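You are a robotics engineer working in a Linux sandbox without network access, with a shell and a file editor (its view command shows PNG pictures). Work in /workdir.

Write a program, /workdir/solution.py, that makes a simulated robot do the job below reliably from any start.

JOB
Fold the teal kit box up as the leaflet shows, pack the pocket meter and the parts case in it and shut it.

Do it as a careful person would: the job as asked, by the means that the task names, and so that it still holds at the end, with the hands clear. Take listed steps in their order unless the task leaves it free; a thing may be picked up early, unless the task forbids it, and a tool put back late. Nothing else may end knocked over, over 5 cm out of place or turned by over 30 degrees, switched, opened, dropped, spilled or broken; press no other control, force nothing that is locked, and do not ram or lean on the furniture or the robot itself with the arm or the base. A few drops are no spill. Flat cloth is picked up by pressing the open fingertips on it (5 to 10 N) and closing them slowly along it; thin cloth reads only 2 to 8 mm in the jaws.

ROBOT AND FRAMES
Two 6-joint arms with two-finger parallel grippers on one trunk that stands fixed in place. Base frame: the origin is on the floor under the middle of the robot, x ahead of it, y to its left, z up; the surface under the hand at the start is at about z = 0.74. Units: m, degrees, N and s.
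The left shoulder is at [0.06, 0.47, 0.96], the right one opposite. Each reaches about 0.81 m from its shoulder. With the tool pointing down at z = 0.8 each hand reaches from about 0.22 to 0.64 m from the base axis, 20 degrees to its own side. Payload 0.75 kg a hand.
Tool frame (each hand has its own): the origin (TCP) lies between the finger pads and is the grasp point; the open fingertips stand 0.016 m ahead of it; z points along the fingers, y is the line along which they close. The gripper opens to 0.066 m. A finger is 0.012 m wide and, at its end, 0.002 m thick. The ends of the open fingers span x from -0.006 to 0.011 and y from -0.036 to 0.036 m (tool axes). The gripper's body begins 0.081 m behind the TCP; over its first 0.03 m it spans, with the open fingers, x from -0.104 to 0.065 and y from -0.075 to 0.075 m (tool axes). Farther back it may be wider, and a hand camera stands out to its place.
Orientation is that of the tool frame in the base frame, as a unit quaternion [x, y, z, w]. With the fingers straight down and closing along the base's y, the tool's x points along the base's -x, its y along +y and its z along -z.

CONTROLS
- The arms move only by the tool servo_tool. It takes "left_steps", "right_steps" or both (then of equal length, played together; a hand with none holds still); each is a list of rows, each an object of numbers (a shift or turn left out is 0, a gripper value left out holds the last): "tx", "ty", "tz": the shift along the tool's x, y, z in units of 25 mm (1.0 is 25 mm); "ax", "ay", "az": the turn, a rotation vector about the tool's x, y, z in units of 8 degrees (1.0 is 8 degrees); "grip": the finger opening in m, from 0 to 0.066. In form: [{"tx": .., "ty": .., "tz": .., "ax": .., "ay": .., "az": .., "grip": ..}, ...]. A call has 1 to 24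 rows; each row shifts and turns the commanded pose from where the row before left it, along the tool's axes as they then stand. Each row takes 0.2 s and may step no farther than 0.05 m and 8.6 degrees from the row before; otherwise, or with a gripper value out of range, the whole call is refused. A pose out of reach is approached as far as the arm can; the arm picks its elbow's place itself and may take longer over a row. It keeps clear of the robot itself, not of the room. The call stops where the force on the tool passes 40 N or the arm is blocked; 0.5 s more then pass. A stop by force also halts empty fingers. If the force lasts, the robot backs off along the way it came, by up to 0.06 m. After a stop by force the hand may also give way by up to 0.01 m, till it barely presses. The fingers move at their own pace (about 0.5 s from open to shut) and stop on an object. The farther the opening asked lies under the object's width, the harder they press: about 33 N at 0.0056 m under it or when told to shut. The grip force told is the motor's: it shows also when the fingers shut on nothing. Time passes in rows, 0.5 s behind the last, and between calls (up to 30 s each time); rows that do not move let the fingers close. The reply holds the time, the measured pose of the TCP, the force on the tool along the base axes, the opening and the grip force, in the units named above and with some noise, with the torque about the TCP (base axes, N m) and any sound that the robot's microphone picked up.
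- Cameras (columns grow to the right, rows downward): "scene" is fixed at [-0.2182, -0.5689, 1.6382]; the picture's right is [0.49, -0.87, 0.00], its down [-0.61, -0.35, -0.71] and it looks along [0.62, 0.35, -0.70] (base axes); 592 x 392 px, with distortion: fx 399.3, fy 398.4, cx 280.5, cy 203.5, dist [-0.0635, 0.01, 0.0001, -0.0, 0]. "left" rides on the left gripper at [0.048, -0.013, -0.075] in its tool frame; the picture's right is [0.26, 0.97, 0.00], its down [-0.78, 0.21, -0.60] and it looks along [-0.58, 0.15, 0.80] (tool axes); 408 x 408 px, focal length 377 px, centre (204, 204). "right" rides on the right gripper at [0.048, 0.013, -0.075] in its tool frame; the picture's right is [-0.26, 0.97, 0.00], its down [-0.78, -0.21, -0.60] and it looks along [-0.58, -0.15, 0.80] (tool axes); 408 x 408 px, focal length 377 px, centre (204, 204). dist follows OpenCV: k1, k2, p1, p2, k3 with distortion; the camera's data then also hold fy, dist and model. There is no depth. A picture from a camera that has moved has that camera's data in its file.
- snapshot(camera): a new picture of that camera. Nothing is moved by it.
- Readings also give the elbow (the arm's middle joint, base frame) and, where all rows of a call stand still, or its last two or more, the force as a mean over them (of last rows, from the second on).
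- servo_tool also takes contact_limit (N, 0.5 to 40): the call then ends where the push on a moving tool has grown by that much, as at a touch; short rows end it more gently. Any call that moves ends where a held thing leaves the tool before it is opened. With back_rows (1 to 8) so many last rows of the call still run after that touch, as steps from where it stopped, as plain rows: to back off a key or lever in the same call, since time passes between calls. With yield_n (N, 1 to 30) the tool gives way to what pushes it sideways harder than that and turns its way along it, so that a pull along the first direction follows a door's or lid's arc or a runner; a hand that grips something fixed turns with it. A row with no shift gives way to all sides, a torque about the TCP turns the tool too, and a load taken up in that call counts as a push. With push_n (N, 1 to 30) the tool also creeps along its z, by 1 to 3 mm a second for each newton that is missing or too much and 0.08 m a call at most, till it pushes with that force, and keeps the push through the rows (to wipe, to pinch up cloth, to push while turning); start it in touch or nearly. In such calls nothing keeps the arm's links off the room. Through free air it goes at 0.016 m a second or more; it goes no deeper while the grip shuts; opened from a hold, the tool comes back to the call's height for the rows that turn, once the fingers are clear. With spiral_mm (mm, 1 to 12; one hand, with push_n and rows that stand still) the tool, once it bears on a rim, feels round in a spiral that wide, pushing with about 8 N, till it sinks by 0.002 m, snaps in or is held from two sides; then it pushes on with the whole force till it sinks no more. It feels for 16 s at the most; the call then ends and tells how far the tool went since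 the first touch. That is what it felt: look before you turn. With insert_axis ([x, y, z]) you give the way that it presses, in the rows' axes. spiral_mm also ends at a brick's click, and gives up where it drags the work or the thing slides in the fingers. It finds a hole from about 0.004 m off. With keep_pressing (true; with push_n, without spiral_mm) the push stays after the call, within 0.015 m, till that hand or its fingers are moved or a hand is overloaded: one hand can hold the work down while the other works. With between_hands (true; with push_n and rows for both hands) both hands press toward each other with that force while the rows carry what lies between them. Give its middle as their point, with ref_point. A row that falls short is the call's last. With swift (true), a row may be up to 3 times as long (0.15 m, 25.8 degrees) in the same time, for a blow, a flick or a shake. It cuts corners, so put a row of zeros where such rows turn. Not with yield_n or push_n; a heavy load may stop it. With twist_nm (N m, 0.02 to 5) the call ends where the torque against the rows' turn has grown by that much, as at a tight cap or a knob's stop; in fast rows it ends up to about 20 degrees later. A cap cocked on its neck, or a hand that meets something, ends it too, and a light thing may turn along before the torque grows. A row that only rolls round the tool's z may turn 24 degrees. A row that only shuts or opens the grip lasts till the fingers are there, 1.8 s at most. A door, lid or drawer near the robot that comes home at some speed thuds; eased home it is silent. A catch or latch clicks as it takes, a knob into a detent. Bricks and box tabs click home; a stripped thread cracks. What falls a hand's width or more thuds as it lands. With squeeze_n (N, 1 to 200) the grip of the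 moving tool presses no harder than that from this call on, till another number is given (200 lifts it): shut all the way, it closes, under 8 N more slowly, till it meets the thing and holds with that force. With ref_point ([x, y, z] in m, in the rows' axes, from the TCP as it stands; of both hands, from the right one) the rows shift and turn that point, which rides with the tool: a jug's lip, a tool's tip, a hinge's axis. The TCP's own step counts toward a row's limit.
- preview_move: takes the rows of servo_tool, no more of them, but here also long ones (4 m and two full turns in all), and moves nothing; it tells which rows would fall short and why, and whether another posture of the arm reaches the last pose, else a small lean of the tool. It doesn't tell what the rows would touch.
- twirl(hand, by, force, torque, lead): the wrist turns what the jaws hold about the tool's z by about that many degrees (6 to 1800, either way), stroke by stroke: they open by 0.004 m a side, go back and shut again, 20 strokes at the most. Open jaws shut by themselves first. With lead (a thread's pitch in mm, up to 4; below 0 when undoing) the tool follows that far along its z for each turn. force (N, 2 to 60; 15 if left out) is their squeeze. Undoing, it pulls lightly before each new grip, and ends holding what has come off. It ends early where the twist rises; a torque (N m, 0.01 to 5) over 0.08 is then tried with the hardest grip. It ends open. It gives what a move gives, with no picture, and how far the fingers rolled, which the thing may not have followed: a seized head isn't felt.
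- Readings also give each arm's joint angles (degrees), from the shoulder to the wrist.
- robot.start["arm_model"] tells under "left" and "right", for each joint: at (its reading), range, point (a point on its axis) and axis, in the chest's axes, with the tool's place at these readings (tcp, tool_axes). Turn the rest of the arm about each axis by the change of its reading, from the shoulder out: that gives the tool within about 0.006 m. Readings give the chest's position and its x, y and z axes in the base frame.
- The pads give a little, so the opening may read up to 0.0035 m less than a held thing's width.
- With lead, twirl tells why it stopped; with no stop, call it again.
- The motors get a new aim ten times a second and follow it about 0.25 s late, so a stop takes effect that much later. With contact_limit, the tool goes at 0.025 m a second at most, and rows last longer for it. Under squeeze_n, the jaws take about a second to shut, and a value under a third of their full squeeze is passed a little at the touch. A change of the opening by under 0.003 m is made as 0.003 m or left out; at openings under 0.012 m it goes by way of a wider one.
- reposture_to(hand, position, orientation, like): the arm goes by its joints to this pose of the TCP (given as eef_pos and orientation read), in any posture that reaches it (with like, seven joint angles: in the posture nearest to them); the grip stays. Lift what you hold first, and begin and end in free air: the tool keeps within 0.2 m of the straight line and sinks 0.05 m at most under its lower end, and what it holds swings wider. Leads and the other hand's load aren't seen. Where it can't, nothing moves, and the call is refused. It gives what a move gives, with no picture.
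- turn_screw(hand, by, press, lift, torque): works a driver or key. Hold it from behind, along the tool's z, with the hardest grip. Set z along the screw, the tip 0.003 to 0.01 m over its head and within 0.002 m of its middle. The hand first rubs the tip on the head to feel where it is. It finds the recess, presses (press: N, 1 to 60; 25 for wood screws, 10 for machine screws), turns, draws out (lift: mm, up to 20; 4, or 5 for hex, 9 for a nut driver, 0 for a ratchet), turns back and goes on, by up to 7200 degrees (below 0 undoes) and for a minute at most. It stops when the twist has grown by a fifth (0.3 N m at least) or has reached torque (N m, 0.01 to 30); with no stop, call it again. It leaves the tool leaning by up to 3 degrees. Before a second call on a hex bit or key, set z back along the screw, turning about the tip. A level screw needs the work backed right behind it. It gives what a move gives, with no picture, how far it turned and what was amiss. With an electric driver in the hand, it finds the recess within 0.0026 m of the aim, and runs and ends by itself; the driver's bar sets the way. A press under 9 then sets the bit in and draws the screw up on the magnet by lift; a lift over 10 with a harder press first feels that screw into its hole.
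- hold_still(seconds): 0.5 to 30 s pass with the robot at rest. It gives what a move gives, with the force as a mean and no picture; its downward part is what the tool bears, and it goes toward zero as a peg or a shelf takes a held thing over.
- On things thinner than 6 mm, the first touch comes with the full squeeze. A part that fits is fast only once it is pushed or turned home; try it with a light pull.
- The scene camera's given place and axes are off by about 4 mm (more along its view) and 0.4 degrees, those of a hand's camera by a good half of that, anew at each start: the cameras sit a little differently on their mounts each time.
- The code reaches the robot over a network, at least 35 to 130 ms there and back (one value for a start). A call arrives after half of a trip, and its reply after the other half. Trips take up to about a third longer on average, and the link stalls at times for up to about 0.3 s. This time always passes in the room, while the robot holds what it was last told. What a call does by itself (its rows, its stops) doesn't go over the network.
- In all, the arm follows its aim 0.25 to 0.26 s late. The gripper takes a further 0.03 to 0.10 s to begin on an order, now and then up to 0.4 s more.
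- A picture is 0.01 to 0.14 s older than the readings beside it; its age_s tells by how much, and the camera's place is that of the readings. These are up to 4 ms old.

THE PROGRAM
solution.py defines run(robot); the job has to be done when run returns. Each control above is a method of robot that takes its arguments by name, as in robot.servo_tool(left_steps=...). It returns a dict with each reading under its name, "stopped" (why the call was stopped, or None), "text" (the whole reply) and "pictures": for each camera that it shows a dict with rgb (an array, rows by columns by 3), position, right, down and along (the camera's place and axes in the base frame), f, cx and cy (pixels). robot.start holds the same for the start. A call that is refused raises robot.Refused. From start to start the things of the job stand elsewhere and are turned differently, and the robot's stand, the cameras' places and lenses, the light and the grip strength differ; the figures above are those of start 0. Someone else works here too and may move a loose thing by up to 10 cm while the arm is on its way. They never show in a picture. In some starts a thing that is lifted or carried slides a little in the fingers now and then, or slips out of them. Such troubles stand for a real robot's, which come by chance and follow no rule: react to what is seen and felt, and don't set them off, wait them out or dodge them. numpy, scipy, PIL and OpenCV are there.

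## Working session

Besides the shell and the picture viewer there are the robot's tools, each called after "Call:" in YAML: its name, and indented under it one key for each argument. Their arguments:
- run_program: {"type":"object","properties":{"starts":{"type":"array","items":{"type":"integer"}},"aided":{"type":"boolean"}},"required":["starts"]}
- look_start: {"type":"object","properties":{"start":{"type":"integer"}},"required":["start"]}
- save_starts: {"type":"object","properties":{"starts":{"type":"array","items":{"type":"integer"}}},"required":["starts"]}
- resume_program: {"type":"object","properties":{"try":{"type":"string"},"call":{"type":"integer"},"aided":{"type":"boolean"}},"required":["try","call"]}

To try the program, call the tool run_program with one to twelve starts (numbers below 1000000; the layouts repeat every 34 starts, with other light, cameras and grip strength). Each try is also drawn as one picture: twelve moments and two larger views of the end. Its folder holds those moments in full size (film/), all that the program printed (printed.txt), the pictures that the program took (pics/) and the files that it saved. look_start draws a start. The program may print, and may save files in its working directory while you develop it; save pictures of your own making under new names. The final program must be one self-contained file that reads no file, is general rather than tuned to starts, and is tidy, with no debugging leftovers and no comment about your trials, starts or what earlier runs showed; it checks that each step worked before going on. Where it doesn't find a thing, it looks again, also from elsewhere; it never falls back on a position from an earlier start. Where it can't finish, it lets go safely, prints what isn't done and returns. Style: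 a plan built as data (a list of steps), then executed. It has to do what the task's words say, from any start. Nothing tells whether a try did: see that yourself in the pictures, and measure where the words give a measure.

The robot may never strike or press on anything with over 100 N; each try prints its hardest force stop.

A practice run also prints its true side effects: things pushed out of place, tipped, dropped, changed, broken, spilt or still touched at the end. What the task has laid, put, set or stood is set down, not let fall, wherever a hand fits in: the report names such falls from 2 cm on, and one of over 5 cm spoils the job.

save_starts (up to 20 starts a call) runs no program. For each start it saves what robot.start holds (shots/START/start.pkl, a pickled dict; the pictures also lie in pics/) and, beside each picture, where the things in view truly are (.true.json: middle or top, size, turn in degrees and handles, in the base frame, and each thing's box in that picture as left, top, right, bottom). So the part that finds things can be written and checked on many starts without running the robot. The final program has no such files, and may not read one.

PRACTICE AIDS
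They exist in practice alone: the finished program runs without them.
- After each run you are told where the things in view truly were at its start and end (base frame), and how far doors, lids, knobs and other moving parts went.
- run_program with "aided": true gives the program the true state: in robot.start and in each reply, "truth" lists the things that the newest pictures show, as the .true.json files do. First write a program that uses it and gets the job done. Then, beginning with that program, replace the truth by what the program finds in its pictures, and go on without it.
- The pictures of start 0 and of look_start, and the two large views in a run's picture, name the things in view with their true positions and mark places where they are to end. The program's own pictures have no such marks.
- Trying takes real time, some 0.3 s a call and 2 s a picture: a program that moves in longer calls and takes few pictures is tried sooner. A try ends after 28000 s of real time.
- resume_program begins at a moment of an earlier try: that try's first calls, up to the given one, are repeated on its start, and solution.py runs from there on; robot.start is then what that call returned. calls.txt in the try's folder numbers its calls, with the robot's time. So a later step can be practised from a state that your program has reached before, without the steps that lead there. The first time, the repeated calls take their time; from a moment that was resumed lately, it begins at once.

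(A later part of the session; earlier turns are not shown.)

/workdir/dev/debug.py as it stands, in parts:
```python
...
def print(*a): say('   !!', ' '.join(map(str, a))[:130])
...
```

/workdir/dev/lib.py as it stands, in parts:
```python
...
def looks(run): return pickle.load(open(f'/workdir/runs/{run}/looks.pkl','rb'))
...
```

```bash
cd /workdir; for k in 8 11 12 5 ; do echo "=== $k"; awk '/^19 #/,/^20 #/' runs/060_start$k/verb.txt | cut -c1-230 | head -24; done
```

```text
=== 8
19 #278 773s roll the front over the ears
   act #278
#279 779s approach/fly l tip [0.3 216.2 45.8] err [0.3 1.2 -2.7] F [3 -1 5] w0.0 q [-16 26 126 -75 46 48] | [0.372 0.019 1.   ] fw=10 fs=88 ffe=89 fbe=90 ns=87 nfe=90 nbe=90
#280 780s approach/move l tip [0.2 204.3 8.4] err [0.2 -0.7 -0.1] F [-8 5 7] w0.0 q [-17 34 124 -82 45 55] | [0.372 0.019 1.   ] fw=10 fs=88 ffe=89 fbe=90 ns=87 nfe=90 nbe=90
#283 793s act/roll_front l tip [1.3 69.7 6.8] err [1.3 -1.3 2.3] F [11 -17 -7] w34.3 q [-51 44 81 2 57 -53] | [0.374 0.017 1.   ] fw=90 wt=97 iw=52 fs=90 ffe=90 fbe=90 ns=90 nfe=91 nbe=90
#283 793s act/roll_front r tip [5.2 -30.4 5.5] err [3.7 -3.8 1.3] F [-1 -2 19] w0.0 q [44 43 96 71 27 75] | [0.374 0.017 1.   ] fw=90 wt=97 iw=52 fs=90 ffe=90 fbe=90 ns=90 nfe=91 nbe=90
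#284 795s act/roll_front l tip [2.2 81.0 7.0] err [2.2 -2.0 2.5] F [0 -3 0] w8.3 q [-50 43 83 3 56 -52] | [0.374 0.017 0.   ] fw=90 wt=70 iw=110 fs=90 ffe=90 fbe=90 ns=90 nfe=90 nbe=90
#284 795s act/roll_front r tip [5.4 -30.6 5.5] err [3.9 -4.0 1.3] F [-2 -3 20] w0.0 q [44 43 96 71 27 75] | [0.374 0.017 0.   ] fw=90 wt=70 iw=110 fs=90 ffe=90 fbe=90 ns=90 nfe=90 nbe=90
#285 796s roll_front/seat_front l tip [1.9 81.9 6.9] err [1.9 -1.1 -0.6] F [2 -4 -4] w20.3 q [-50 43 83 3 56 -52] | [0.374 0.017 0.   ] fw=90 wt=70 iw=109 fs=90 ffe=90 fbe=90 ns=90 nfe=90 nbe=90
#286 799s roll_front/seat_front l tip [0.4 81.0 4.0] err [0.4 -2.0 0.5] F [6 -11 3] w10.4 q [-50 43 84 2 55 -52] | [0.374 0.017 1.   ] fw=90 wt=70 iw=109 fs=90 ffe=90 fbe=90 ns=90 nfe=90 nbe=90
#287 800s roll_front/seat_front l tip [-0.7 84.8 2.6] err [-0.7 1.8 -1.9] F [5 -7 -3] w30.4 q [-50 43 84 3 55 -53] | [0.374 0.017 1.   ] fw=90 wt=70 iw=109 fs=90 ffe=90 fbe=90 ns=90 nfe=90 nbe=90
#288 802s seat_front/rise l tip [1.3 82.5 81.7] err [1.3 -0.5 2.2] F [-1 1 -8] w30.4 q [-50 35 82 3 65 -52] | [0.374 0.017 1.   ] fw=90 wt=70 iw=109 fs=90 ffe=90 fbe=90 ns=90 nfe=90 nbe=90
#289 806s view/fly l tip [-87.5 183.1 158.5] err [1.5 0.5 1.9] F [7 -13 -3] w65.9 q [-66 10 111 30 70 3] | [0.374 0.017 1.   ] fw=90 wt=70 iw=109 fs=90 ffe=90 fbe=90 ns=89 nfe=90 nbe=90
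   look #290 0.97 pose [380 12] 0.1 err [6.3 -5.2] -0.9 fw=90 wt=79/70 iw=98/109 fs=90 ffe=89 fbe=91 ns=88/89 nfe=91 nbe=89
20 #290 806s lock the front
=== 11
19 #298 833s roll the front over the ears
   act #298
#299 838s approach/fly l tip [0.4 216.4 46.5] err [0.4 1.4 -2.0] F [4 -1 4] w0.0 q [-14 26 125 -75 46 51] | [0.371 0.02  0.   ] fw=10 fs=87 ffe=90 fbe=90 ns=86 nfe=90 nbe=91
#300 840s approach/move l tip [0.5 204.8 9.4] err [0.5 -0.2 0.9] F [-9 3 5] w0.0 q [-16 33 124 -83 45 59] | [0.371 0.02  0.   ] fw=10 fs=87 ffe=90 fbe=90 ns=86 nfe=90 nbe=91
#303 852s act/roll_front l tip [0.3 69.0 6.3] err [0.3 -2.0 1.8] F [12 -17 -6] w32.8 q [-50 43 82 -1 55 -48] | [ 0.372  0.017 -1.   ] fw=90 wt=98 iw=53 fs=90 ffe=90 fbe=90 ns=90 nfe=92 nbe=91
#303 852s act/roll_front r tip [1.6 -30.3 5.7] err [0.6 -3.9 1.5] F [-3 -3 17] w0.0 q [48 43 97 70 25 74] | [ 0.372  0.017 -1.   ] fw=90 wt=98 iw=53 fs=90 ffe=90 fbe=90 ns=90 nfe=92 nbe=91
#304 854s act/roll_front l tip [1.8 80.6 6.0] err [1.8 -2.4 1.5] F [8 -11 0] w8.4 q [-49 42 85 -1 53 -48] | [ 0.373  0.017 -1.   ] fw=90 wt=71 iw=110 fs=90 ffe=90 fbe=90 ns=89 nfe=90 nbe=91
#304 854s act/roll_front r tip [1.9 -30.6 5.7] err [0.9 -4.1 1.5] F [-2 -4 17] w0.0 q [48 43 97 70 25 74] | [ 0.373  0.017 -1.   ] fw=90 wt=71 iw=110 fs=90 ffe=90 fbe=90 ns=89 nfe=90 nbe=91
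#305 855s roll_front/seat_front l tip [0.3 83.3 5.7] err [0.3 0.3 -1.8] F [3 -4 -3] w20.2 q [-49 42 85 -1 54 -48] | [ 0.373  0.017 -1.   ] fw=90 wt=70 iw=109 fs=90 ffe=90 fbe=90 ns=89 nfe=90 nbe=91
#306 858s roll_front/seat_front l tip [-0.1 80.5 4.5] err [-0.1 -2.5 1.0] F [6 -10 5] w10.1 q [-49 42 85 -1 54 -47] | [ 0.372  0.018 -1.   ] fw=90 wt=70 iw=109 fs=90 ffe=90 fbe=90 ns=89 nfe=90 nbe=91
#307 859s roll_front/seat_front l tip [1.2 83.7 3.4] err [1.2 0.7 -1.1] F [-1 1 -3] w30.1 q [-49 42 85 -1 53 -47] | [ 0.372  0.018 -1.   ] fw=90 wt=70 iw=109 fs=90 ffe=90 fbe=90 ns=89 nfe=90 nbe=91
#308 861s seat_front/rise l tip [2.1 82.6 79.9] err [2.1 -0.4 0.4] F [-2 2 -8] w30.1 q [-49 34 83 -1 64 -47] | [ 0.372  0.018 -1.   ] fw=90 wt=70 iw=109 fs=90 ffe=90 fbe=90 ns=89 nfe=90 nbe=91
#309 865s view/fly l tip [-86.7 184.0 156.1] err [2.3 1.5 -0.3] F [6 -12 -4] w66.0 q [-65 9 113 28 68 8] | [ 0.372  0.018 -1.   ] fw=90 wt=70 iw=109 fs=90 ffe=90 fbe=90 ns=89 nfe=90 nbe=91
   look #310 0.98 pose [373 15] -1.3 err [1.4 -2.8] -0.3 fw=90 wt=80/70 iw=98/109 fs=89 ffe=90 fbe=91 ns=88 nfe=91 nbe=91
20 #310 865s lock the front
=== 12
19 #249 740s roll the front over the ears
   act #249
#250 746s approach/fly l tip [-2.4 216.2 49.7] err [-2.4 1.2 1.2] F [5 -1 4] w0.0 q [-14 26 125 -73 46 50] | [ 0.371  0.02  -1.   ] fw=11 fs=88 ffe=90 fbe=89 ns=88 nfe=90 nbe=91
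#251 748s approach/move l tip [-1.2 203.9 8.8] err [-1.2 -1.1 0.3] F [-10 5 8] w0.0 q [-16 34 124 -81 44 58] | [ 0.371  0.02  -1.   ] fw=11 fs=88 ffe=90 fbe=89 ns=88 nfe=90 nbe=91
#254 760s act/roll_front l tip [1.6 69.4 5.7] err [1.6 -1.6 1.2] F [10 -15 -9] w33.0 q [-50 44 82 1 55 -48] | [ 0.373  0.018 -2.   ] fw=90 wt=97 iw=52 fs=90 ffe=90 fbe=89 ns=90 nfe=90 nbe=91
#254 760s act/roll_front r tip [1.4 -31.2 6.6] err [1.0 -3.0 2.3] F [-1 -2 17] w0.0 q [46 42 97 73 26 75] | [ 0.373  0.018 -2.   ] fw=90 wt=97 iw=52 fs=90 ffe=90 fbe=89 ns=90 nfe=90 nbe=91
#255 762s act/roll_front l tip [2.4 81.2 6.6] err [2.4 -1.8 2.1] F [7 -10 0] w8.3 q [-49 42 85 1 53 -47] | [ 0.373  0.018 -2.   ] fw=90 wt=70 iw=110 fs=90 ffe=90 fbe=89 ns=90 nfe=90 nbe=91
#255 762s act/roll_front r tip [1.8 -31.4 6.6] err [1.4 -3.2 2.3] F [-1 -2 17] w0.0 q [46 42 97 73 26 75] | [ 0.373  0.018 -2.   ] fw=90 wt=70 iw=110 fs=90 ffe=90 fbe=89 ns=90 nfe=90 nbe=91
#256 763s roll_front/seat_front l tip [3.8 83.1 7.2] err [3.8 0.1 -0.3] F [7 -9 -3] w20.5 q [-49 42 85 1 54 -47] | [ 0.373  0.018 -2.   ] fw=90 wt=70 iw=109 fs=90 ffe=90 fbe=89 ns=90 nfe=90 nbe=91
#257 766s roll_front/seat_front l tip [1.1 80.7 2.6] err [1.1 -2.3 -0.9] F [-9 6 1] w10.6 q [-50 43 85 1 53 -47] | [ 0.373  0.018 -2.   ] fw=90 wt=70 iw=109 fs=90 ffe=90 fbe=89 ns=90 nfe=90 nbe=91
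#258 768s roll_front/seat_front l tip [3.7 84.3 3.2] err [3.7 1.3 -1.3] F [-5 6 -3] w30.4 q [-49 43 85 1 53 -47] | [ 0.373  0.018 -2.   ] fw=90 wt=70 iw=109 fs=90 ffe=90 fbe=89 ns=90 nfe=90 nbe=91
#259 770s seat_front/rise l tip [5.8 80.3 84.8] err [5.8 -2.7 5.3] F [-3 2 -9] w30.4 q [-49 34 82 1 63 -47] | [ 0.373  0.018 -2.   ] fw=90 wt=70 iw=109 fs=90 ffe=90 fbe=89 ns=90 nfe=90 nbe=91
#260 772s view/fly l tip [-90.1 177.4 156.3] err [2.6 -3.6 1.5] F [8 -12 -3] w66.0 q [-60 8 111 17 66 2] | [ 0.373  0.018 -2.   ] fw=90 wt=70 iw=109 fs=90 ffe=90 fbe=89 ns=90 nfe=90 nbe=91
   look #261 0.99 pose [376 16] -1.8 err [3.3 -2.3] 0.2 fw=89 wt=79/70 iw=98/109 fs=90 ffe=90 fbe=90 ns=89 nfe=90 nbe=92
20 #261 772s lock the front
=== 5
19 #253 696s roll the front over the ears
   act #253
#254 701s approach/fly l tip [-2.3 215.7 48.0] err [-2.3 0.7 -0.5] F [3 -1 6] w0.0 q [-14 25 127 -77 43 46] | [0.374 0.018 0.   ] fw=10 fs=88 ffe=89 fbe=90 ns=86 nfe=90 nbe=91
#255 703s approach/move l tip [4.9 205.2 10.0] err [4.9 0.2 1.5] F [-8 4 7] w0.0 q [-15 33 125 -85 41 54] | [0.374 0.018 0.   ] fw=10 fs=88 ffe=89 fbe=90 ns=86 nfe=90 nbe=91
#258 715s act/roll_front l tip [-0.2 68.8 6.9] err [-0.2 -2.2 2.4] F [8 -11 -6] w34.0 q [-50 42 84 -2 51 -55] | [ 0.376  0.016 -1.   ] fw=90 wt=97 iw=51 fs=90 ffe=90 fbe=90 ns=90 nfe=91 nbe=91
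#258 715s act/roll_front r tip [1.6 -31.7 6.1] err [1.3 -4.2 1.9] F [3 0 17] w0.0 q [45 43 97 71 27 72] | [ 0.376  0.016 -1.   ] fw=90 wt=97 iw=51 fs=90 ffe=90 fbe=90 ns=90 nfe=91 nbe=91
#259 718s act/roll_front l tip [0.4 81.1 7.4] err [0.4 -1.9 2.9] F [-1 2 -1] w8.4 q [-49 41 87 -2 49 -54] | [ 0.376  0.015 -1.   ] fw=90 wt=71 iw=109 fs=89 ffe=90 fbe=90 ns=88 nfe=90 nbe=91
#259 718s act/roll_front r tip [1.8 -31.9 6.1] err [1.5 -4.4 1.9] F [2 -0 17] w0.0 q [45 43 97 71 27 72] | [ 0.376  0.015 -1.   ] fw=90 wt=71 iw=109 fs=89 ffe=90 fbe=90 ns=88 nfe=90 nbe=91
#260 718s roll_front/seat_front l tip [0.1 81.9 8.4] err [0.1 -1.1 0.9] F [-3 4 -2] w20.5 q [-49 41 87 -2 50 -54] | [ 0.376  0.015 -1.   ] fw=90 wt=77 iw=102 fs=89 ffe=90 fbe=90 ns=89 nfe=90 nbe=91
   >> #261 heard: click, click
#261 722s roll_front/seat_front l tip [-0.0 81.0 5.7] err [-0.0 -2.0 2.2] F [-0 -1 5] w9.2 q [-49 41 87 -2 49 -54] | [ 0.376  0.015 -1.   ] fw=90 wt=80 iw=100 fs=89 ffe=90 fbe=90 ns=89 nfe=90 nbe=91
#262 723s roll_front/seat_front l tip [-0.2 81.6 5.6] err [-0.2 -1.4 1.1] F [-1 1 -2] w30.0 q [-49 41 87 -2 49 -54] | [ 0.376  0.015 -1.   ] fw=90 wt=80 iw=99 fs=89 ffe=90 fbe=90 ns=89 nfe=90 nbe=91
#263 724s seat_front/rise l tip [0.9 82.0 81.2] err [0.9 -1.0 1.7] F [-1 2 -8] w30.0 q [-49 33 85 -2 60 -54] | [ 0.376  0.015 -1.   ] fw=90 wt=80 iw=99 fs=89 ffe=90 fbe=90 ns=89 nfe=90 nbe=91
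#264 729s view/fly l tip [-90.6 180.4 155.9] err [-1.2 -2.2 -0.5] F [7 -13 -4] w65.9 q [-66 8 114 26 65 1] | [ 0.376  0.015 -1.   ] fw=90 wt=80 iw=99 fs=89 ffe=90 fbe=90 ns=89 nfe=90 nbe=91
   look #265 0.99 pose [376 16] -0.7 err [-0.2 0.9] 0.3 fw=89 wt=81 iw=98 fs=89 ffe=90 fbe=91 ns=88 nfe=91/90 nbe=91
20 #265 729s lock the front
```

```bash
cd /workdir; for k in 8 11 12 5 14; do echo "=== $k"; awk '/^20 #/,/^21 #/' runs/060_start$k/verb.txt | cut -c1-200 | head -12; done; for k in 14 9 10 13; do echo "=== $k"; awk '/^19 #/,/^20 #/' runs/060_start$k/verb.txt | grep -E "seat|roll_front l|stroke" | cut -c1-180 ; done
```

```text
=== 8
20 #290 806s lock the front
#291 810s release/rise r tip [-4.9 -21.3 80.8] err [-1.3 1.4 -3.5] F [-0 0 -8] w0.0 q [45 34 96 58 33 92] | [0.373 0.018 1.   ] fw=52 wt=52 iw=64 fs=88 ffe=88 fbe=90 ns=87 nfe=88 nbe=90
   act #291
#293 816s home/fly r tip [-52.8 -340.6 177.9] err [-2.0 1.1 -2.1] F [10 6 -3] w65.7 q [26 -11 127 5 55 -15] | [0.373 0.018 1.   ] fw=52 wt=52 iw=64 fs=88 ffe=88 ns=87 nfe=88 nbe=90
#294 819s approach/fly l tip [3.5 82.3 86.8] err [3.5 1.3 -0.2] F [-10 11 2] w50.0 q [-50 36 79 3 67 38] | [0.373 0.018 1.   ] fw=52 wt=52 iw=64 fs=88 ffe=88 fbe=90 ns=87 nfe=88 nbe=90
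#295 820s approach/move l tip [0.9 81.7 57.4] err [0.9 0.7 0.4] F [2 -2 5] w50.0 q [-50 39 80 2 64 38] | [0.373 0.018 1.   ] fw=52 wt=52 iw=64 fs=88 ffe=88 fbe=90 ns=87 nfe=88 nbe=90
#296 822s act/lock_front l tip [0.8 81.0 52.5] err [0.8 -0.0 2.8] F [8 -9 17] w50.0 q [-50 39 80 2 62 38] | [0.373 0.018 1.   ] fw=52 wt=50 iw=72 fs=90 ffe=92 fbe=90 ns=90 nfe=92 nbe=90
#297 824s lock_front/rise l tip [-0.4 81.4 120.7] err [-0.4 0.4 1.0] F [0 -0 -8] w50.0 q [-50 33 77 2 71 38] | [0.373 0.018 1.   ] fw=52 wt=50 iw=64 fs=88 ffe=89 fbe=90 ns=87 nfe=91 nbe=90
#298 826s view/fly l tip [-93.7 180.1 155.8] err [-1.0 -0.9 0.9] F [8 -12 -2] w65.9 q [-60 10 109 19 69 -1] | [0.373 0.018 1.   ] fw=52 wt=50 iw=64 fs=88 ffe=89 ns=87 nfe=91 nbe=90
   look #299 0.96 pose [379 16] 0.1 err [5.5 -1.6] -0.9 fw=54/52 wt=57/50 iw=55/64 fs=88 ffe=89 fbe=91? ns=87 nfe=91 nbe=90
   act #299
#300 832s home/fly l tip [-47.1 313.7 181.2] err [0.9 0.0 1.2] F [11 -7 1] w65.9 q [-26 -11 127 -1 56 14] | [0.373 0.018 1.   ] fw=52 wt=50 iw=64 ffe=89 nfe=91
=== 11
20 #310 865s lock the front
#311 869s release/rise r tip [-2.8 -23.0 85.9] err [-0.3 -0.2 1.7] F [0 0 -8] w0.0 q [48 32 97 53 29 94] | [ 0.372  0.018 -1.   ] fw=52 wt=52 iw=64 fs=87 ffe=88 fbe=90 ns=86 nfe=88 nbe=91
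   act #311
#313 876s home/fly r tip [-36.0 -345.9 177.2] err [-0.1 0.2 -2.8] F [10 7 -2] w66.0 q [27 -11 127 0 53 -16] | [ 0.372  0.018 -1.   ] fw=52 wt=52 iw=64 fs=87 ffe=88 ns=86 nfe=88 nbe=91
#314 879s approach/fly l tip [3.3 82.0 87.2] err [3.3 1.0 0.2] F [-11 13 2] w49.9 q [-49 35 80 -0 65 42] | [ 0.372  0.018 -1.   ] fw=52 wt=52 iw=64 fs=87 ffe=88 fbe=90 ns=86 nfe=88 nbe=91
#315 880s approach/move l tip [0.2 80.2 57.9] err [0.2 -0.8 0.9] F [3 -4 6] w49.9 q [-50 38 82 -1 61 43] | [ 0.372  0.018 -1.   ] fw=52 wt=52 iw=64 fs=87 ffe=88 fbe=90 ns=86 nfe=88 nbe=91
#316 883s act/lock_front l tip [0.2 80.6 52.8] err [0.2 -0.4 3.1] F [5 -5 18] w49.9 q [-49 38 82 -1 60 43] | [ 0.372  0.018 -1.   ] fw=51 wt=49 iw=74 fs=90 ffe=90 fbe=90 ns=90 nfe=91 nbe=91
#317 884s lock_front/rise l tip [-0.4 80.2 121.5] err [-0.4 -0.8 1.9] F [-2 2 -7] w49.9 q [-50 32 79 -1 70 43] | [ 0.372  0.018 -1.   ] fw=51 wt=49 iw=64 fs=87 ffe=90 fbe=90 ns=86 nfe=90 nbe=91
#318 887s view/fly l tip [-92.1 180.8 155.7] err [0.5 -0.0 0.9] F [9 -12 -1] w66.0 q [-59 8 111 16 66 4] | [ 0.372  0.018 -1.   ] fw=51 wt=49 iw=64 fs=87 ffe=90 ns=86 nfe=90 nbe=91
   look #319 0.96 pose [371 17] -1.1 err [-0.7 -1.0] -0.1 fw=52 wt=56/49 iw=56/64 fs=88 ffe=90 fbe=91? ns=87 nfe=91 nbe=91
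   act #319
#320 892s home/fly l tip [-49.7 310.5 179.5] err [-2.6 -1.7 -0.5] F [11 -6 1] w66.0 q [-26 -11 127 -4 55 17] | [ 0.372  0.018 -1.   ] fw=51 wt=49 iw=64 ffe=90 nfe=90
=== 12
20 #261 772s lock the front
#262 776s release/rise r tip [-2.8 -23.0 84.7] err [0.0 1.7 0.5] F [-1 -1 -8] w0.0 q [46 33 97 58 31 94] | [ 0.372  0.019 -2.   ] fw=52 wt=52 iw=64 fs=88 ffe=88 fbe=89 ns=88 nfe=88 nbe=91
   act #262
#264 783s home/fly r tip [-33.5 -346.2 177.9] err [1.9 0.8 -2.1] F [11 7 -2] w66.0 q [25 -11 127 5 55 -17] | [ 0.372  0.019 -2.   ] fw=52 wt=52 iw=64 fs=88 ffe=88 ns=88 nfe=88 nbe=91
#265 786s approach/fly l tip [4.6 82.9 86.4] err [4.6 1.9 -0.6] F [-13 13 2] w50.2 q [-50 35 80 2 65 43] | [ 0.372  0.019 -2.   ] fw=52 wt=52 iw=64 fs=88 ffe=88 fbe=89 ns=88 nfe=88 nbe=91
#266 787s approach/move l tip [0.1 83.4 55.6] err [0.1 2.4 -1.4] F [3 -4 6] w50.2 q [-50 38 82 1 62 43] | [ 0.372  0.019 -2.   ] fw=51 wt=53 iw=64 fs=88 ffe=88 fbe=89 ns=88 nfe=88 nbe=91
#267 790s act/lock_front l tip [0.8 80.9 51.5] err [0.8 -0.1 1.9] F [8 -9 19] w50.2 q [-50 38 82 1 60 43] | [ 0.373  0.019 -2.   ] fw=54 wt=49 iw=73 fs=90 ffe=92 fbe=89 ns=90 nfe=92 nbe=91
#268 792s lock_front/rise l tip [3.5 79.7 124.8] err [3.5 -1.3 5.2] F [-2 3 -9] w50.2 q [-50 32 78 1 70 43] | [ 0.373  0.019 -2.   ] fw=52 wt=49 iw=64 fs=88 ffe=90 fbe=89 ns=88 nfe=90 nbe=91
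#269 794s view/fly l tip [-92.0 180.8 156.1] err [0.6 -0.1 1.3] F [10 -13 -2] w66.0 q [-59 8 111 18 65 4] | [ 0.373  0.019 -2.   ] fw=52 wt=49 iw=64 fs=88 ffe=90 ns=88 nfe=90 nbe=91
   look #270 0.95 pose [375 18] -1.9 err [2.3 -0.8] 0.1 fw=53 wt=57/49 iw=55/64 fs=89 ffe=90 fbe=90? ns=89 nfe=90 nbe=92
   act #270
#271 800s home/fly l tip [-57.2 312.0 180.7] err [-1.4 2.0 0.7] F [12 -6 1] w66.0 q [-26 -12 128 -2 54 16] | [ 0.373  0.019 -2.   ] fw=52 wt=49 iw=64 nfe=90
=== 5
20 #265 729s lock the front
#266 732s release/rise r tip [-5.1 -23.9 86.7] err [-1.9 -0.7 2.5] F [0 1 -8] w0.0 q [45 33 97 56 32 92] | [ 0.375  0.016 -1.   ] fw=90 wt=80 iw=99 fs=89 ffe=90 fbe=90 ns=89 nfe=90 nbe=91
   act #266
#268 739s home/fly r tip [-44.5 -346.7 178.7] err [-2.9 -0.2 -1.3] F [12 7 -2] w65.9 q [25 -11 127 3 55 -18] | [ 0.375  0.016 -1.   ] fw=90 wt=80 iw=99 fs=89 ffe=90 ns=89 nfe=90 nbe=91
#269 741s approach/fly l tip [-0.1 78.6 89.4] err [-0.1 -2.4 2.4] F [-11 12 1] w50.0 q [-50 34 82 -1 61 36] | [ 0.375  0.016 -1.   ] fw=90 wt=80 iw=99 fs=89 ffe=90 fbe=90 ns=89 nfe=90 nbe=91
#270 742s approach/move l tip [-2.1 82.0 55.3] err [-2.1 1.0 -1.7] F [2 -3 5] w50.0 q [-50 37 83 -2 58 37] | [ 0.375  0.016 -1.   ] fw=90 wt=80 iw=99 fs=89 ffe=90 fbe=90 ns=89 nfe=90 nbe=91
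#271 745s act/lock_front l tip [-0.3 81.3 51.8] err [-0.3 0.3 2.2] F [-3 4 15] w50.0 q [-50 37 83 -2 57 37] | [ 0.376  0.015 -1.   ] fw=89 wt=88 iw=91 fs=89 ffe=90 fbe=90 ns=89 nfe=90 nbe=91
#272 747s lock_front/rise l tip [1.4 79.1 122.8] err [1.4 -1.9 3.1] F [-1 1 -8] w50.0 q [-50 31 79 -2 66 37] | [ 0.376  0.016 -1.   ] fw=89 wt=88 iw=91 fs=89 ffe=90 fbe=90 ns=89 nfe=90 nbe=91
#273 749s view/fly l tip [-93.6 180.2 157.0] err [-0.6 -0.7 2.2] F [9 -12 0] w65.9 q [-60 7 112 15 63 -3] | [ 0.376  0.016 -1.   ] fw=89 wt=88 iw=91 fs=89 ffe=90 ns=89 nfe=90 nbe=91
   look #274 0.99 pose [376 16] -0.7 err [-0.4 0.1] 0.3 fw=89 wt=91/88 iw=90 fs=89 ffe=90 fbe=91? ns=89 nfe=91/90 nbe=92/91
21 #274 749s prise up the lid
=== 14
20 #283 799s lock the front
#284 803s release/rise r tip [-4.1 -25.5 81.8] err [-1.5 -2.9 -2.4] F [-2 -1 -7] w0.0 q [48 32 98 54 30 95] | [0.369 0.021 0.   ] fw=90 wt=81 iw=98 fs=89 ffe=90 fbe=90 ns=90 nfe=90 nbe=91
   act #284
#287 810s home/fly r tip [-40.7 -342.5 178.9] err [-1.2 -0.4 -1.1] F [11 7 -2] w66.0 q [27 -11 127 1 54 -14] | [0.369 0.021 0.   ] fw=90 wt=81 iw=98 fs=89 ffe=90 ns=90 nfe=90 nbe=91
#288 813s approach/fly l tip [0.3 80.4 92.1] err [0.3 -0.6 5.1] F [-10 11 1] w50.0 q [-51 35 80 3 68 43] | [0.369 0.021 0.   ] fw=90 wt=81 iw=98 fs=89 ffe=90 fbe=90 ns=90 nfe=90 nbe=91
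#289 814s approach/move l tip [0.9 79.7 59.2] err [0.9 -1.3 2.2] F [1 -2 5] w50.0 q [-51 38 81 3 63 43] | [0.369 0.021 0.   ] fw=90 wt=81 iw=98 fs=89 ffe=90 fbe=90 ns=90 nfe=90 nbe=91
#290 816s act/lock_front l tip [-0.4 79.9 52.3] err [-0.4 -1.1 2.6] F [0 -0 21] w50.0 q [-51 39 81 3 62 43] | [0.369 0.02  0.   ] fw=90 wt=90 iw=89 fs=89 ffe=91 fbe=90 ns=90 nfe=90 nbe=91
#291 818s lock_front/rise l tip [-1.4 81.8 120.9] err [-1.4 0.8 1.2] F [0 0 -8] w50.0 q [-51 33 78 3 72 43] | [0.369 0.021 0.   ] fw=89 wt=90 iw=89 fs=89 ffe=90 fbe=90 ns=90 nfe=90 nbe=91
#292 820s view/fly l tip [-91.7 181.0 154.9] err [1.0 -0.3 0.3] F [8 -12 -2] w66.0 q [-60 9 110 19 68 3] | [0.369 0.021 0.   ] fw=89 wt=90 iw=89 fs=89 ffe=90 ns=90 nfe=90 nbe=91
   look #293 0.95 pose [372 13] -0.4 err [2.6 -8.2] -0.4 fw=89 wt=91 iw=90 fs=90 ffe=89 fbe=92? ns=89 nfe=91 nbe=93
21 #293 820s prise up the lid
=== 14
#275 784s act/roll_front l tip [2.5 70.1 9.3] err [2.5 -0.9 4.8] F [-3 2 -4] w34.2 q [-51 43 82 3 57 -47] | [0.369 0.021 0.   ] fw=88 wt=96 iw=52 fs=90 ffe=90 fbe=90 ns=90 nfe=90 n
#276 786s act/roll_front l tip [2.4 81.2 10.8] err [2.4 -1.8 6.3] F [-2 3 1] w8.3 q [-50 42 84 3 56 -46] | [0.369 0.02  0.   ] fw=90 wt=72 iw=108 fs=88 ffe=90 fbe=90 ns=90 nfe=90 n
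#277 788s roll_front/seat_front l tip [0.1 83.7 10.1] err [0.1 0.7 2.6] F [5 -5 0] w20.2 q [-50 42 84 3 56 -47] | [0.369 0.02  0.   ] fw=90 wt=78 iw=102 fs=89 ffe=90 fbe=90 ns=90 n
#278 791s roll_front/seat_front l tip [-0.1 81.6 5.4] err [-0.1 -1.4 1.9] F [-4 2 2] w9.0 q [-50 43 84 3 55 -46] | [0.369 0.02  0.   ] fw=90 wt=81 iw=99 fs=89 ffe=90 fbe=90 ns=90 n
#279 792s roll_front/seat_front l tip [-2.1 85.4 4.3] err [-2.1 2.4 -0.2] F [-6 7 -1] w29.9 q [-50 43 85 3 56 -46] | [0.369 0.02  0.   ] fw=90 wt=81 iw=98 fs=89 ffe=90 fbe=90 ns=90
#280 794s seat_front/rise l tip [-0.8 85.0 78.5] err [-0.8 2.0 -1.0] F [1 0 -8] w29.9 q [-50 35 82 3 66 -46] | [0.369 0.02  0.   ] fw=90 wt=81 iw=98 fs=89 ffe=90 fbe=90 ns=90 nfe=9
=== 9
#292 822s act/roll_front l tip [1.7 69.2 10.2] err [1.7 -1.8 5.7] F [5 -7 -2] w33.5 q [-51 42 84 1 53 -51] | [ 0.368  0.019 -2.   ] fw=90 wt=98 iw=51 fs=90 ffe=90 fbe=90 ns=90 nfe=
#293 824s act/roll_front l tip [2.3 76.5 10.6] err [2.3 -6.5 6.1] F [4 -7 -0] w17.6 q [-50 41 86 0 51 -50] | [ 0.369  0.018 -2.   ] fw=89 wt=79 iw=89 fs=90 ffe=90 fbe=89 ns=90 nfe=
#294 826s roll_front/stroke_down l tip [-2.1 79.2 13.3] err [-2.1 2.5 -2.7] F [-0 -1 -8] w27.0 q [-51 41 85 1 54 -51] | [ 0.369  0.018 -2.   ] fw=89 wt=83 iw=82 fs=90 ffe=90 fbe=89
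#295 829s roll_front/stroke_down l tip [-1.1 75.6 10.7] err [-1.1 -7.9 6.7] F [-9 1 5] w19.4 q [-51 41 86 0 51 -50] | [ 0.369  0.018 -2.   ] fw=89 wt=83 iw=83 fs=90 ffe=90 fbe=89 n
#295 829s roll_front/stroke_down r tip [2.0 -30.4 8.4] err [1.5 -2.2 4.2] F [5 7 15] w0.0 q [48 43 97 67 27 75] | [ 0.369  0.018 -2.   ] fw=89 wt=83 iw=83 fs=90 ffe=90 fbe=89 ns=90
#296 831s roll_front/stroke_down l tip [-0.6 80.3 10.6] err [-0.6 -3.2 6.6] F [-5 2 10] w8.6 q [-50 41 86 0 52 -50] | [ 0.369  0.018 -2.   ] fw=90 wt=70 iw=110 fs=90 ffe=90 fbe=89 
#297 832s roll_front/seat_front l tip [1.2 84.6 8.3] err [1.2 1.6 0.8] F [-2 1 0] w20.5 q [-50 41 86 1 52 -50] | [ 0.369  0.018 -2.   ] fw=90 wt=79 iw=100 fs=89 ffe=90 fbe=89 ns=90
#298 835s roll_front/seat_front l tip [0.7 80.6 8.0] err [0.7 -2.4 4.5] F [-3 2 8] w8.6 q [-50 41 86 1 51 -50] | [ 0.368  0.018 -2.   ] fw=90 wt=80 iw=100 fs=89 ffe=90 fbe=89 ns=90
#299 836s roll_front/seat_front l tip [-0.6 84.6 4.6] err [-0.6 1.6 0.1] F [2 -3 1] w29.5 q [-50 42 86 1 52 -50] | [ 0.368  0.018 -2.   ] fw=90 wt=80 iw=99 fs=89 ffe=90 fbe=89 ns=9
#300 838s seat_front/rise l tip [-1.2 85.4 76.1] err [-1.2 2.4 -3.4] F [-1 2 -9] w29.5 q [-50 34 85 1 62 -50] | [ 0.368  0.018 -2.   ] fw=90 wt=80 iw=99 fs=89 ffe=90 fbe=89 ns=90 n
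=== 10
#272 816s act/roll_front l tip [1.6 69.8 7.1] err [1.6 -1.2 2.6] F [10 -15 -9] w35.0 q [-51 44 82 4 55 -50] | [ 0.375  0.02  -2.   ] fw=90 wt=98 iw=53 fs=90 ffe=91 fbe=88 ns=90 nfe
#273 818s act/roll_front l tip [2.5 80.4 9.6] err [2.5 -2.6 5.1] F [10 -12 2] w8.4 q [-50 42 85 4 53 -49] | [ 0.375  0.02  -2.   ] fw=90 wt=72 iw=108 fs=88 ffe=90 fbe=88 ns=88 nfe=
#274 819s roll_front/seat_front l tip [0.9 83.2 8.1] err [0.9 0.2 0.6] F [7 -8 -3] w20.1 q [-50 42 85 4 53 -49] | [ 0.375  0.02  -2.   ] fw=90 wt=76 iw=103 fs=88 ffe=90 fbe=88 ns=8
#275 822s roll_front/seat_front l tip [-0.3 81.1 8.1] err [-0.3 -1.9 4.6] F [-8 5 4] w8.7 q [-50 42 85 3 53 -49] | [ 0.374  0.021 -2.   ] fw=90 wt=80 iw=100 fs=89 ffe=90 fbe=88 ns=
#276 823s roll_front/seat_front l tip [3.3 85.9 6.6] err [3.3 2.9 2.1] F [-2 1 -3] w29.5 q [-50 42 85 4 53 -48] | [ 0.374  0.021 -2.   ] fw=90 wt=80 iw=99 fs=89 ffe=90 fbe=88 ns=89
#277 825s seat_front/rise l tip [4.6 84.3 82.0] err [4.6 1.3 2.5] F [-1 1 -8] w29.5 q [-50 34 83 4 63 -48] | [ 0.374  0.021 -2.   ] fw=90 wt=80 iw=99 fs=89 ffe=90 fbe=88 ns=89 nfe=
=== 13
#250 711s act/roll_front l tip [1.2 70.2 8.9] err [1.2 -0.8 4.4] F [12 -18 -4] w32.4 q [-52 42 84 3 53 -50] | [ 0.368  0.021 -1.   ] fw=90 wt=98 iw=53 fs=90 ffe=91 fbe=89 ns=90 nfe
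#251 714s act/roll_front l tip [2.1 81.6 9.6] err [2.1 -1.4 5.1] F [0 0 3] w8.1 q [-51 41 87 3 52 -49] | [ 0.368  0.021 -1.   ] fw=90 wt=72 iw=108 fs=88 ffe=90 fbe=89 ns=88 nfe=90 
#252 714s roll_front/seat_front l tip [1.1 81.7 9.5] err [1.1 -1.3 2.0] F [4 -5 0] w20.1 q [-51 41 87 3 52 -49] | [ 0.368  0.021 -1.   ] fw=90 wt=76 iw=102 fs=89 ffe=90 fbe=89 ns=8
#253 718s roll_front/seat_front l tip [1.9 81.3 8.6] err [1.9 -1.7 5.1] F [3 -5 10] w8.7 q [-51 41 87 3 52 -49] | [ 0.368  0.021 -1.   ] fw=90 wt=80 iw=100 fs=89 ffe=90 fbe=89 ns=8
#254 719s roll_front/seat_front l tip [0.9 82.7 6.0] err [0.9 -0.3 1.5] F [5 -8 -1] w29.7 q [-51 41 87 3 52 -49] | [ 0.368  0.021 -1.   ] fw=90 wt=80 iw=99 fs=89 ffe=90 fbe=89 ns=8
#255 721s seat_front/rise l tip [1.4 81.7 80.9] err [1.4 -1.3 1.4] F [-1 1 -8] w29.7 q [-51 34 84 3 62 -49] | [ 0.368  0.021 -1.   ] fw=90 wt=80 iw=99 fs=89 ffe=90 fbe=89 ns=89 nfe
```

```bash
cd /workdir; cat > dev/an8.py <<'E'
import pickle,sys,glob,numpy as np
for d in sorted(glob.glob('/workdir/runs/0[45]*_start*')+glob.glob('/workdir/runs/060_start*')):
    try: L=pickle.load(open(d+'/looks.pkl','rb'))
    except Exception as e: continue
    for l in L:
        if l['kind']=='track' and ('roll' in l['step'] or 'lock' in l['step']):
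            a=l['angles']
            if a.get('front wall',0)>80:
                fw,wt,iw=a['front wall'],a['wall top'],a['inner wall']
                r=np.radians
                y=86.5+49.2*np.cos(r(fw))+6.7*np.cos(r(fw+wt))+49.8*np.cos(r(fw+wt+iw)); z=1.5+49.2*np.sin(r(fw))+6.7*np.sin(r(fw+wt))+49.8*np.sin(r(fw+wt+iw))
                print(d[-12:],l['n'],l['step'][:4],fw,wt,iw,'tab y %.2f z %.2f'%(y,z),a.get('far front ear'),a.get('near front ear'),a.get('far side'),a.get('near side'))
E
python3 dev/an8.py; cat shots/0/pics/*scene*.true.json 2>/dev/null | head -c 3000
```

```text
s/056_start0 255 roll 89.6 77.2 101.8 tab y 79.10 z 2.44 89.6 89.6 90.0 89.7
s/056_start0 264 lock 89.4 89.2 90.0 tab y 79.10 z 1.08 89.6 89.6 None 89.5
s/056_start2 278 roll 89.5 79.7 99.3 tab y 79.04 z 2.17 89.6 89.6 89.7 89.8
s/056_start2 289 roll 89.5 80.9 98.2 tab y 79.11 z 2.03 89.6 89.6 89.4 89.5
s/056_start3 270 roll 89.5 80.1 99.0 tab y 79.12 z 2.12 89.6 89.6 88.7 88.7
s/056_start4 251 roll 89.5 80.1 99.0 tab y 79.12 z 2.12 89.6 89.6 88.8 88.8
s/056_start4 262 roll 89.5 80.9 98.2 tab y 79.11 z 2.03 89.6 89.6 88.8 88.8
s/056_start4 272 lock 89.4 88.6 90.5 tab y 79.02 z 1.15 89.6 89.6 89.2 None
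s/056_start4 278 lock 89.4 88.9 90.2 tab y 79.01 z 1.11 89.6 89.6 None 89.2
s/056_start4 284 lock 89.4 89.5 89.6 tab y 79.01 z 1.04 89.6 89.6 89.2 None
s/057_start3 349 roll 89.5 78.1 100.9 tab y 79.08 z 2.35 89.6 89.6 88.6 88.6
s/057_start3 358 lock 89.4 84.0 95.1 tab y 79.06 z 1.68 89.6 89.6 88.9 88.9
s/057_start8 312 roll 89.5 79.9 99.1 tab y 79.04 z 2.15 89.6 89.6 89.6 88.7
s/057_start8 320 lock 89.4 89.5 89.7 tab y 79.10 z 1.04 89.6 89.6 89.6 89.2
s/058_start5 353 roll 89.5 80.7 98.3 tab y 79.02 z 2.06 89.6 None 88.8 90.7
s/058_start5 362 lock 89.4 86.8 92.3 tab y 79.03 z 1.36 89.6 None 89.0 90.7
s/059_start5 341 roll 89.6 77.1 101.8 tab y 79.02 z 2.46 89.6 89.6 89.9 91.4
s/059_start5 349 lock 89.4 90.4 88.8 tab y 79.10 z 0.94 89.6 89.6 89.8 91.4
/060_start10 279 roll 89.5 80.1 98.9 tab y 79.04 z 2.12 89.6 89.6 88.7 88.7
/060_start10 288 lock 89.4 88.1 91.0 tab y 79.02 z 1.21 89.6 89.6 89.1 89.1
/060_start11 310 roll 89.8 69.5 108.8 tab y 78.75 z 3.30 89.6 89.6 89.5 89.2
/060_start12 261 roll 89.8 69.6 108.7 tab y 78.75 z 3.28 89.6 89.6 89.6 89.8
/060_start13 257 roll 89.5 80.3 98.8 tab y 79.12 z 2.10 89.6 89.6 88.7 88.7
/060_start13 266 lock 89.4 88.4 90.8 tab y 79.10 z 1.17 89.6 89.6 89.1 89.1
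/060_start14 283 roll 89.5 80.9 98.1 tab y 79.02 z 2.03 89.6 89.6 88.7 89.5
/060_start14 293 lock 89.4 90.2 88.9 tab y 79.01 z 0.96 89.6 89.6 89.3 89.5
s/060_start5 265 roll 89.5 80.3 98.7 tab y 79.03 z 2.10 89.6 89.6 89.3 88.7
s/060_start5 274 lock 89.4 87.9 91.3 tab y 79.11 z 1.23 89.6 89.6 89.2 89.1
s/060_start8 290 roll 89.8 69.6 108.6 tab y 78.66 z 3.29 89.6 89.6 89.8 89.4
s/060_start9 303 roll 89.5 80.5 98.6 tab y 79.11 z 2.08 89.6 89.6 89.4 89.6
s/060_start9 313 lock 89.4 89.1 90.1 tab y 79.10 z 1.09 89.6 89.6 89.4 89.6
{"time_s": 0.0, "things": [{"name": "teal kit box", "centre": [0.414, -0.004, 0.742], "size": [0.173, 0.173, 0.003], "yaw": 169.0, "tilt": 0, "foot_top_z": [0.74, 0.743], "box": [182, 193, 261, 252]}, {"name": "pocket meter", "centre": [0.435, 0.295, 0.748], "size": [0.052, 0.098, 0.017], "yaw": 27.0, "tilt": 0, "foot_top_z": [0.74, 0.757], "box": [137, 177, 169, 190]}, {"name": "teal kit box inside", "top": [0.413, -0.005, 0.743], "size": [0.146, 0.136], "yaw": 169.0}, {"name": "parts case", "centre": [0.573, -0.283, 0.748], "size": [0.051, 0.093, 0.017], "yaw": -154.0, "tilt": 0, "foot_top_z": [0.74, 0.757], "box": [311, 211, 340, 226]}, {"name": "teal kit box right front ear", "centre": [0.326, 0.128, 0.742], "handles": [[0.334, 0.149, 0.742]], "moves": "turns", "axis": [0.98, -0.19, 0.0], "pivot": [0.319, 0.099, 0.742], "now": 0.0, "shut_open": [90.0, 0.0], "box": [161, 214, 181, 232]}, {"name": "teal kit box wall top", "centre": [0.44, 0.133, 0.742], "moves": "turns", "axis": [0.98, -0.19, 0.0], "pivot": [0.439, 0.13, 0.742], "now": 0.0, "shut_open": [90.0, 0.0], "box": [170, 186, 211, 215]}, {"name": "teal kit box inner wall", "centre": [0.445, 0.16, 0.742], "handles": [[0.448, 0.176, 0.741]], "moves": "turns", "axis": [0.98, -0.19, 0.0], "pivot":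 [0.44, 0.136, 0.742], "now": 0.0, "shut_open": [90.0, 0.0], "box": [163, 181, 210, 213]}, {"name": "teal kit box front wall", "centre": [0.434, 0.106, 0.742], "moves": "turns", "axis": [0.98, -0.19, 0.0], "pivot": [0.43, 0.081, 0.742], "now": 0.0, "shut_open": [90.0, 0.0], "box": [171, 186, 222, 223]}, {"name": "teal kit box right side", "centre": [0.304, 0.017, 0.742], "moves": "turns", "axis": [0.19, 0.98, 0.0], "pivot": [0.329, 0.013, 0.742], "now": -0.0, "shut_open": [90.0, 0.0], "box": [170, 223, 220, 262]}, {"name": "teal kit box left front ear", "centre": [0.544, 0.086, 0.742], "handles": [[0.538, 0.11, 0.742]], "moves": "turns", "axis": [0.98, -0.19, 0.0], "pivot": [0.539, 0.057, 0.742], "now": 0.0, "shut_open": [90.0, 0.0], "box": [211, 180, 233, 193]}, {"name": "teal kit box right back ear", "centre": [0.284, -0.092, 0.742], "handles": [[0.284, -0.113, 0.742]], "moves": "turns", "axis": [-0.98, 0.19, 0.0], "pivot": [0.288, -0.064, 0.742], "now": -0.0, "shut_open": [90.0, 0.0], "box": [208, 252, 232, 270]}, {"name": "teal kit box left side", "centre": [0.523, -0.025, 0.742], "moves": "turns", "axis": [-0.19, -0.98, 0.0], "pivot": [0.498, -0.02, 0.742], "now": -0.0, "shut_open": [90.0, 0.0], "box": [223, 186, 271, 217]}, {"name": "parts holder", "centre": [0.58, -0.86, 0.75], "size": [0.118, 0.236, 0.02], "yaw": -90.0, "tilt": 0, "foot_top_z": [0.74, 0.76], "box": [493, 252, 552, 343]}, {"name": "teal kit box back wall", "centre": [0.393, -0.113, 0.742], "moves": "turns", "axis": [-0.98, 0.19, 0.0], "pivot": [0.397, -0.089, 0.742], "now": -0.1, "shut_open": [90.0, 0.0], "box": [220, 218, 273, 261]}, {"name": "orange pulley", "centre": [0.351, 0.475, 0.762], "size": [0.034, 0.034, 0.016], "
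```

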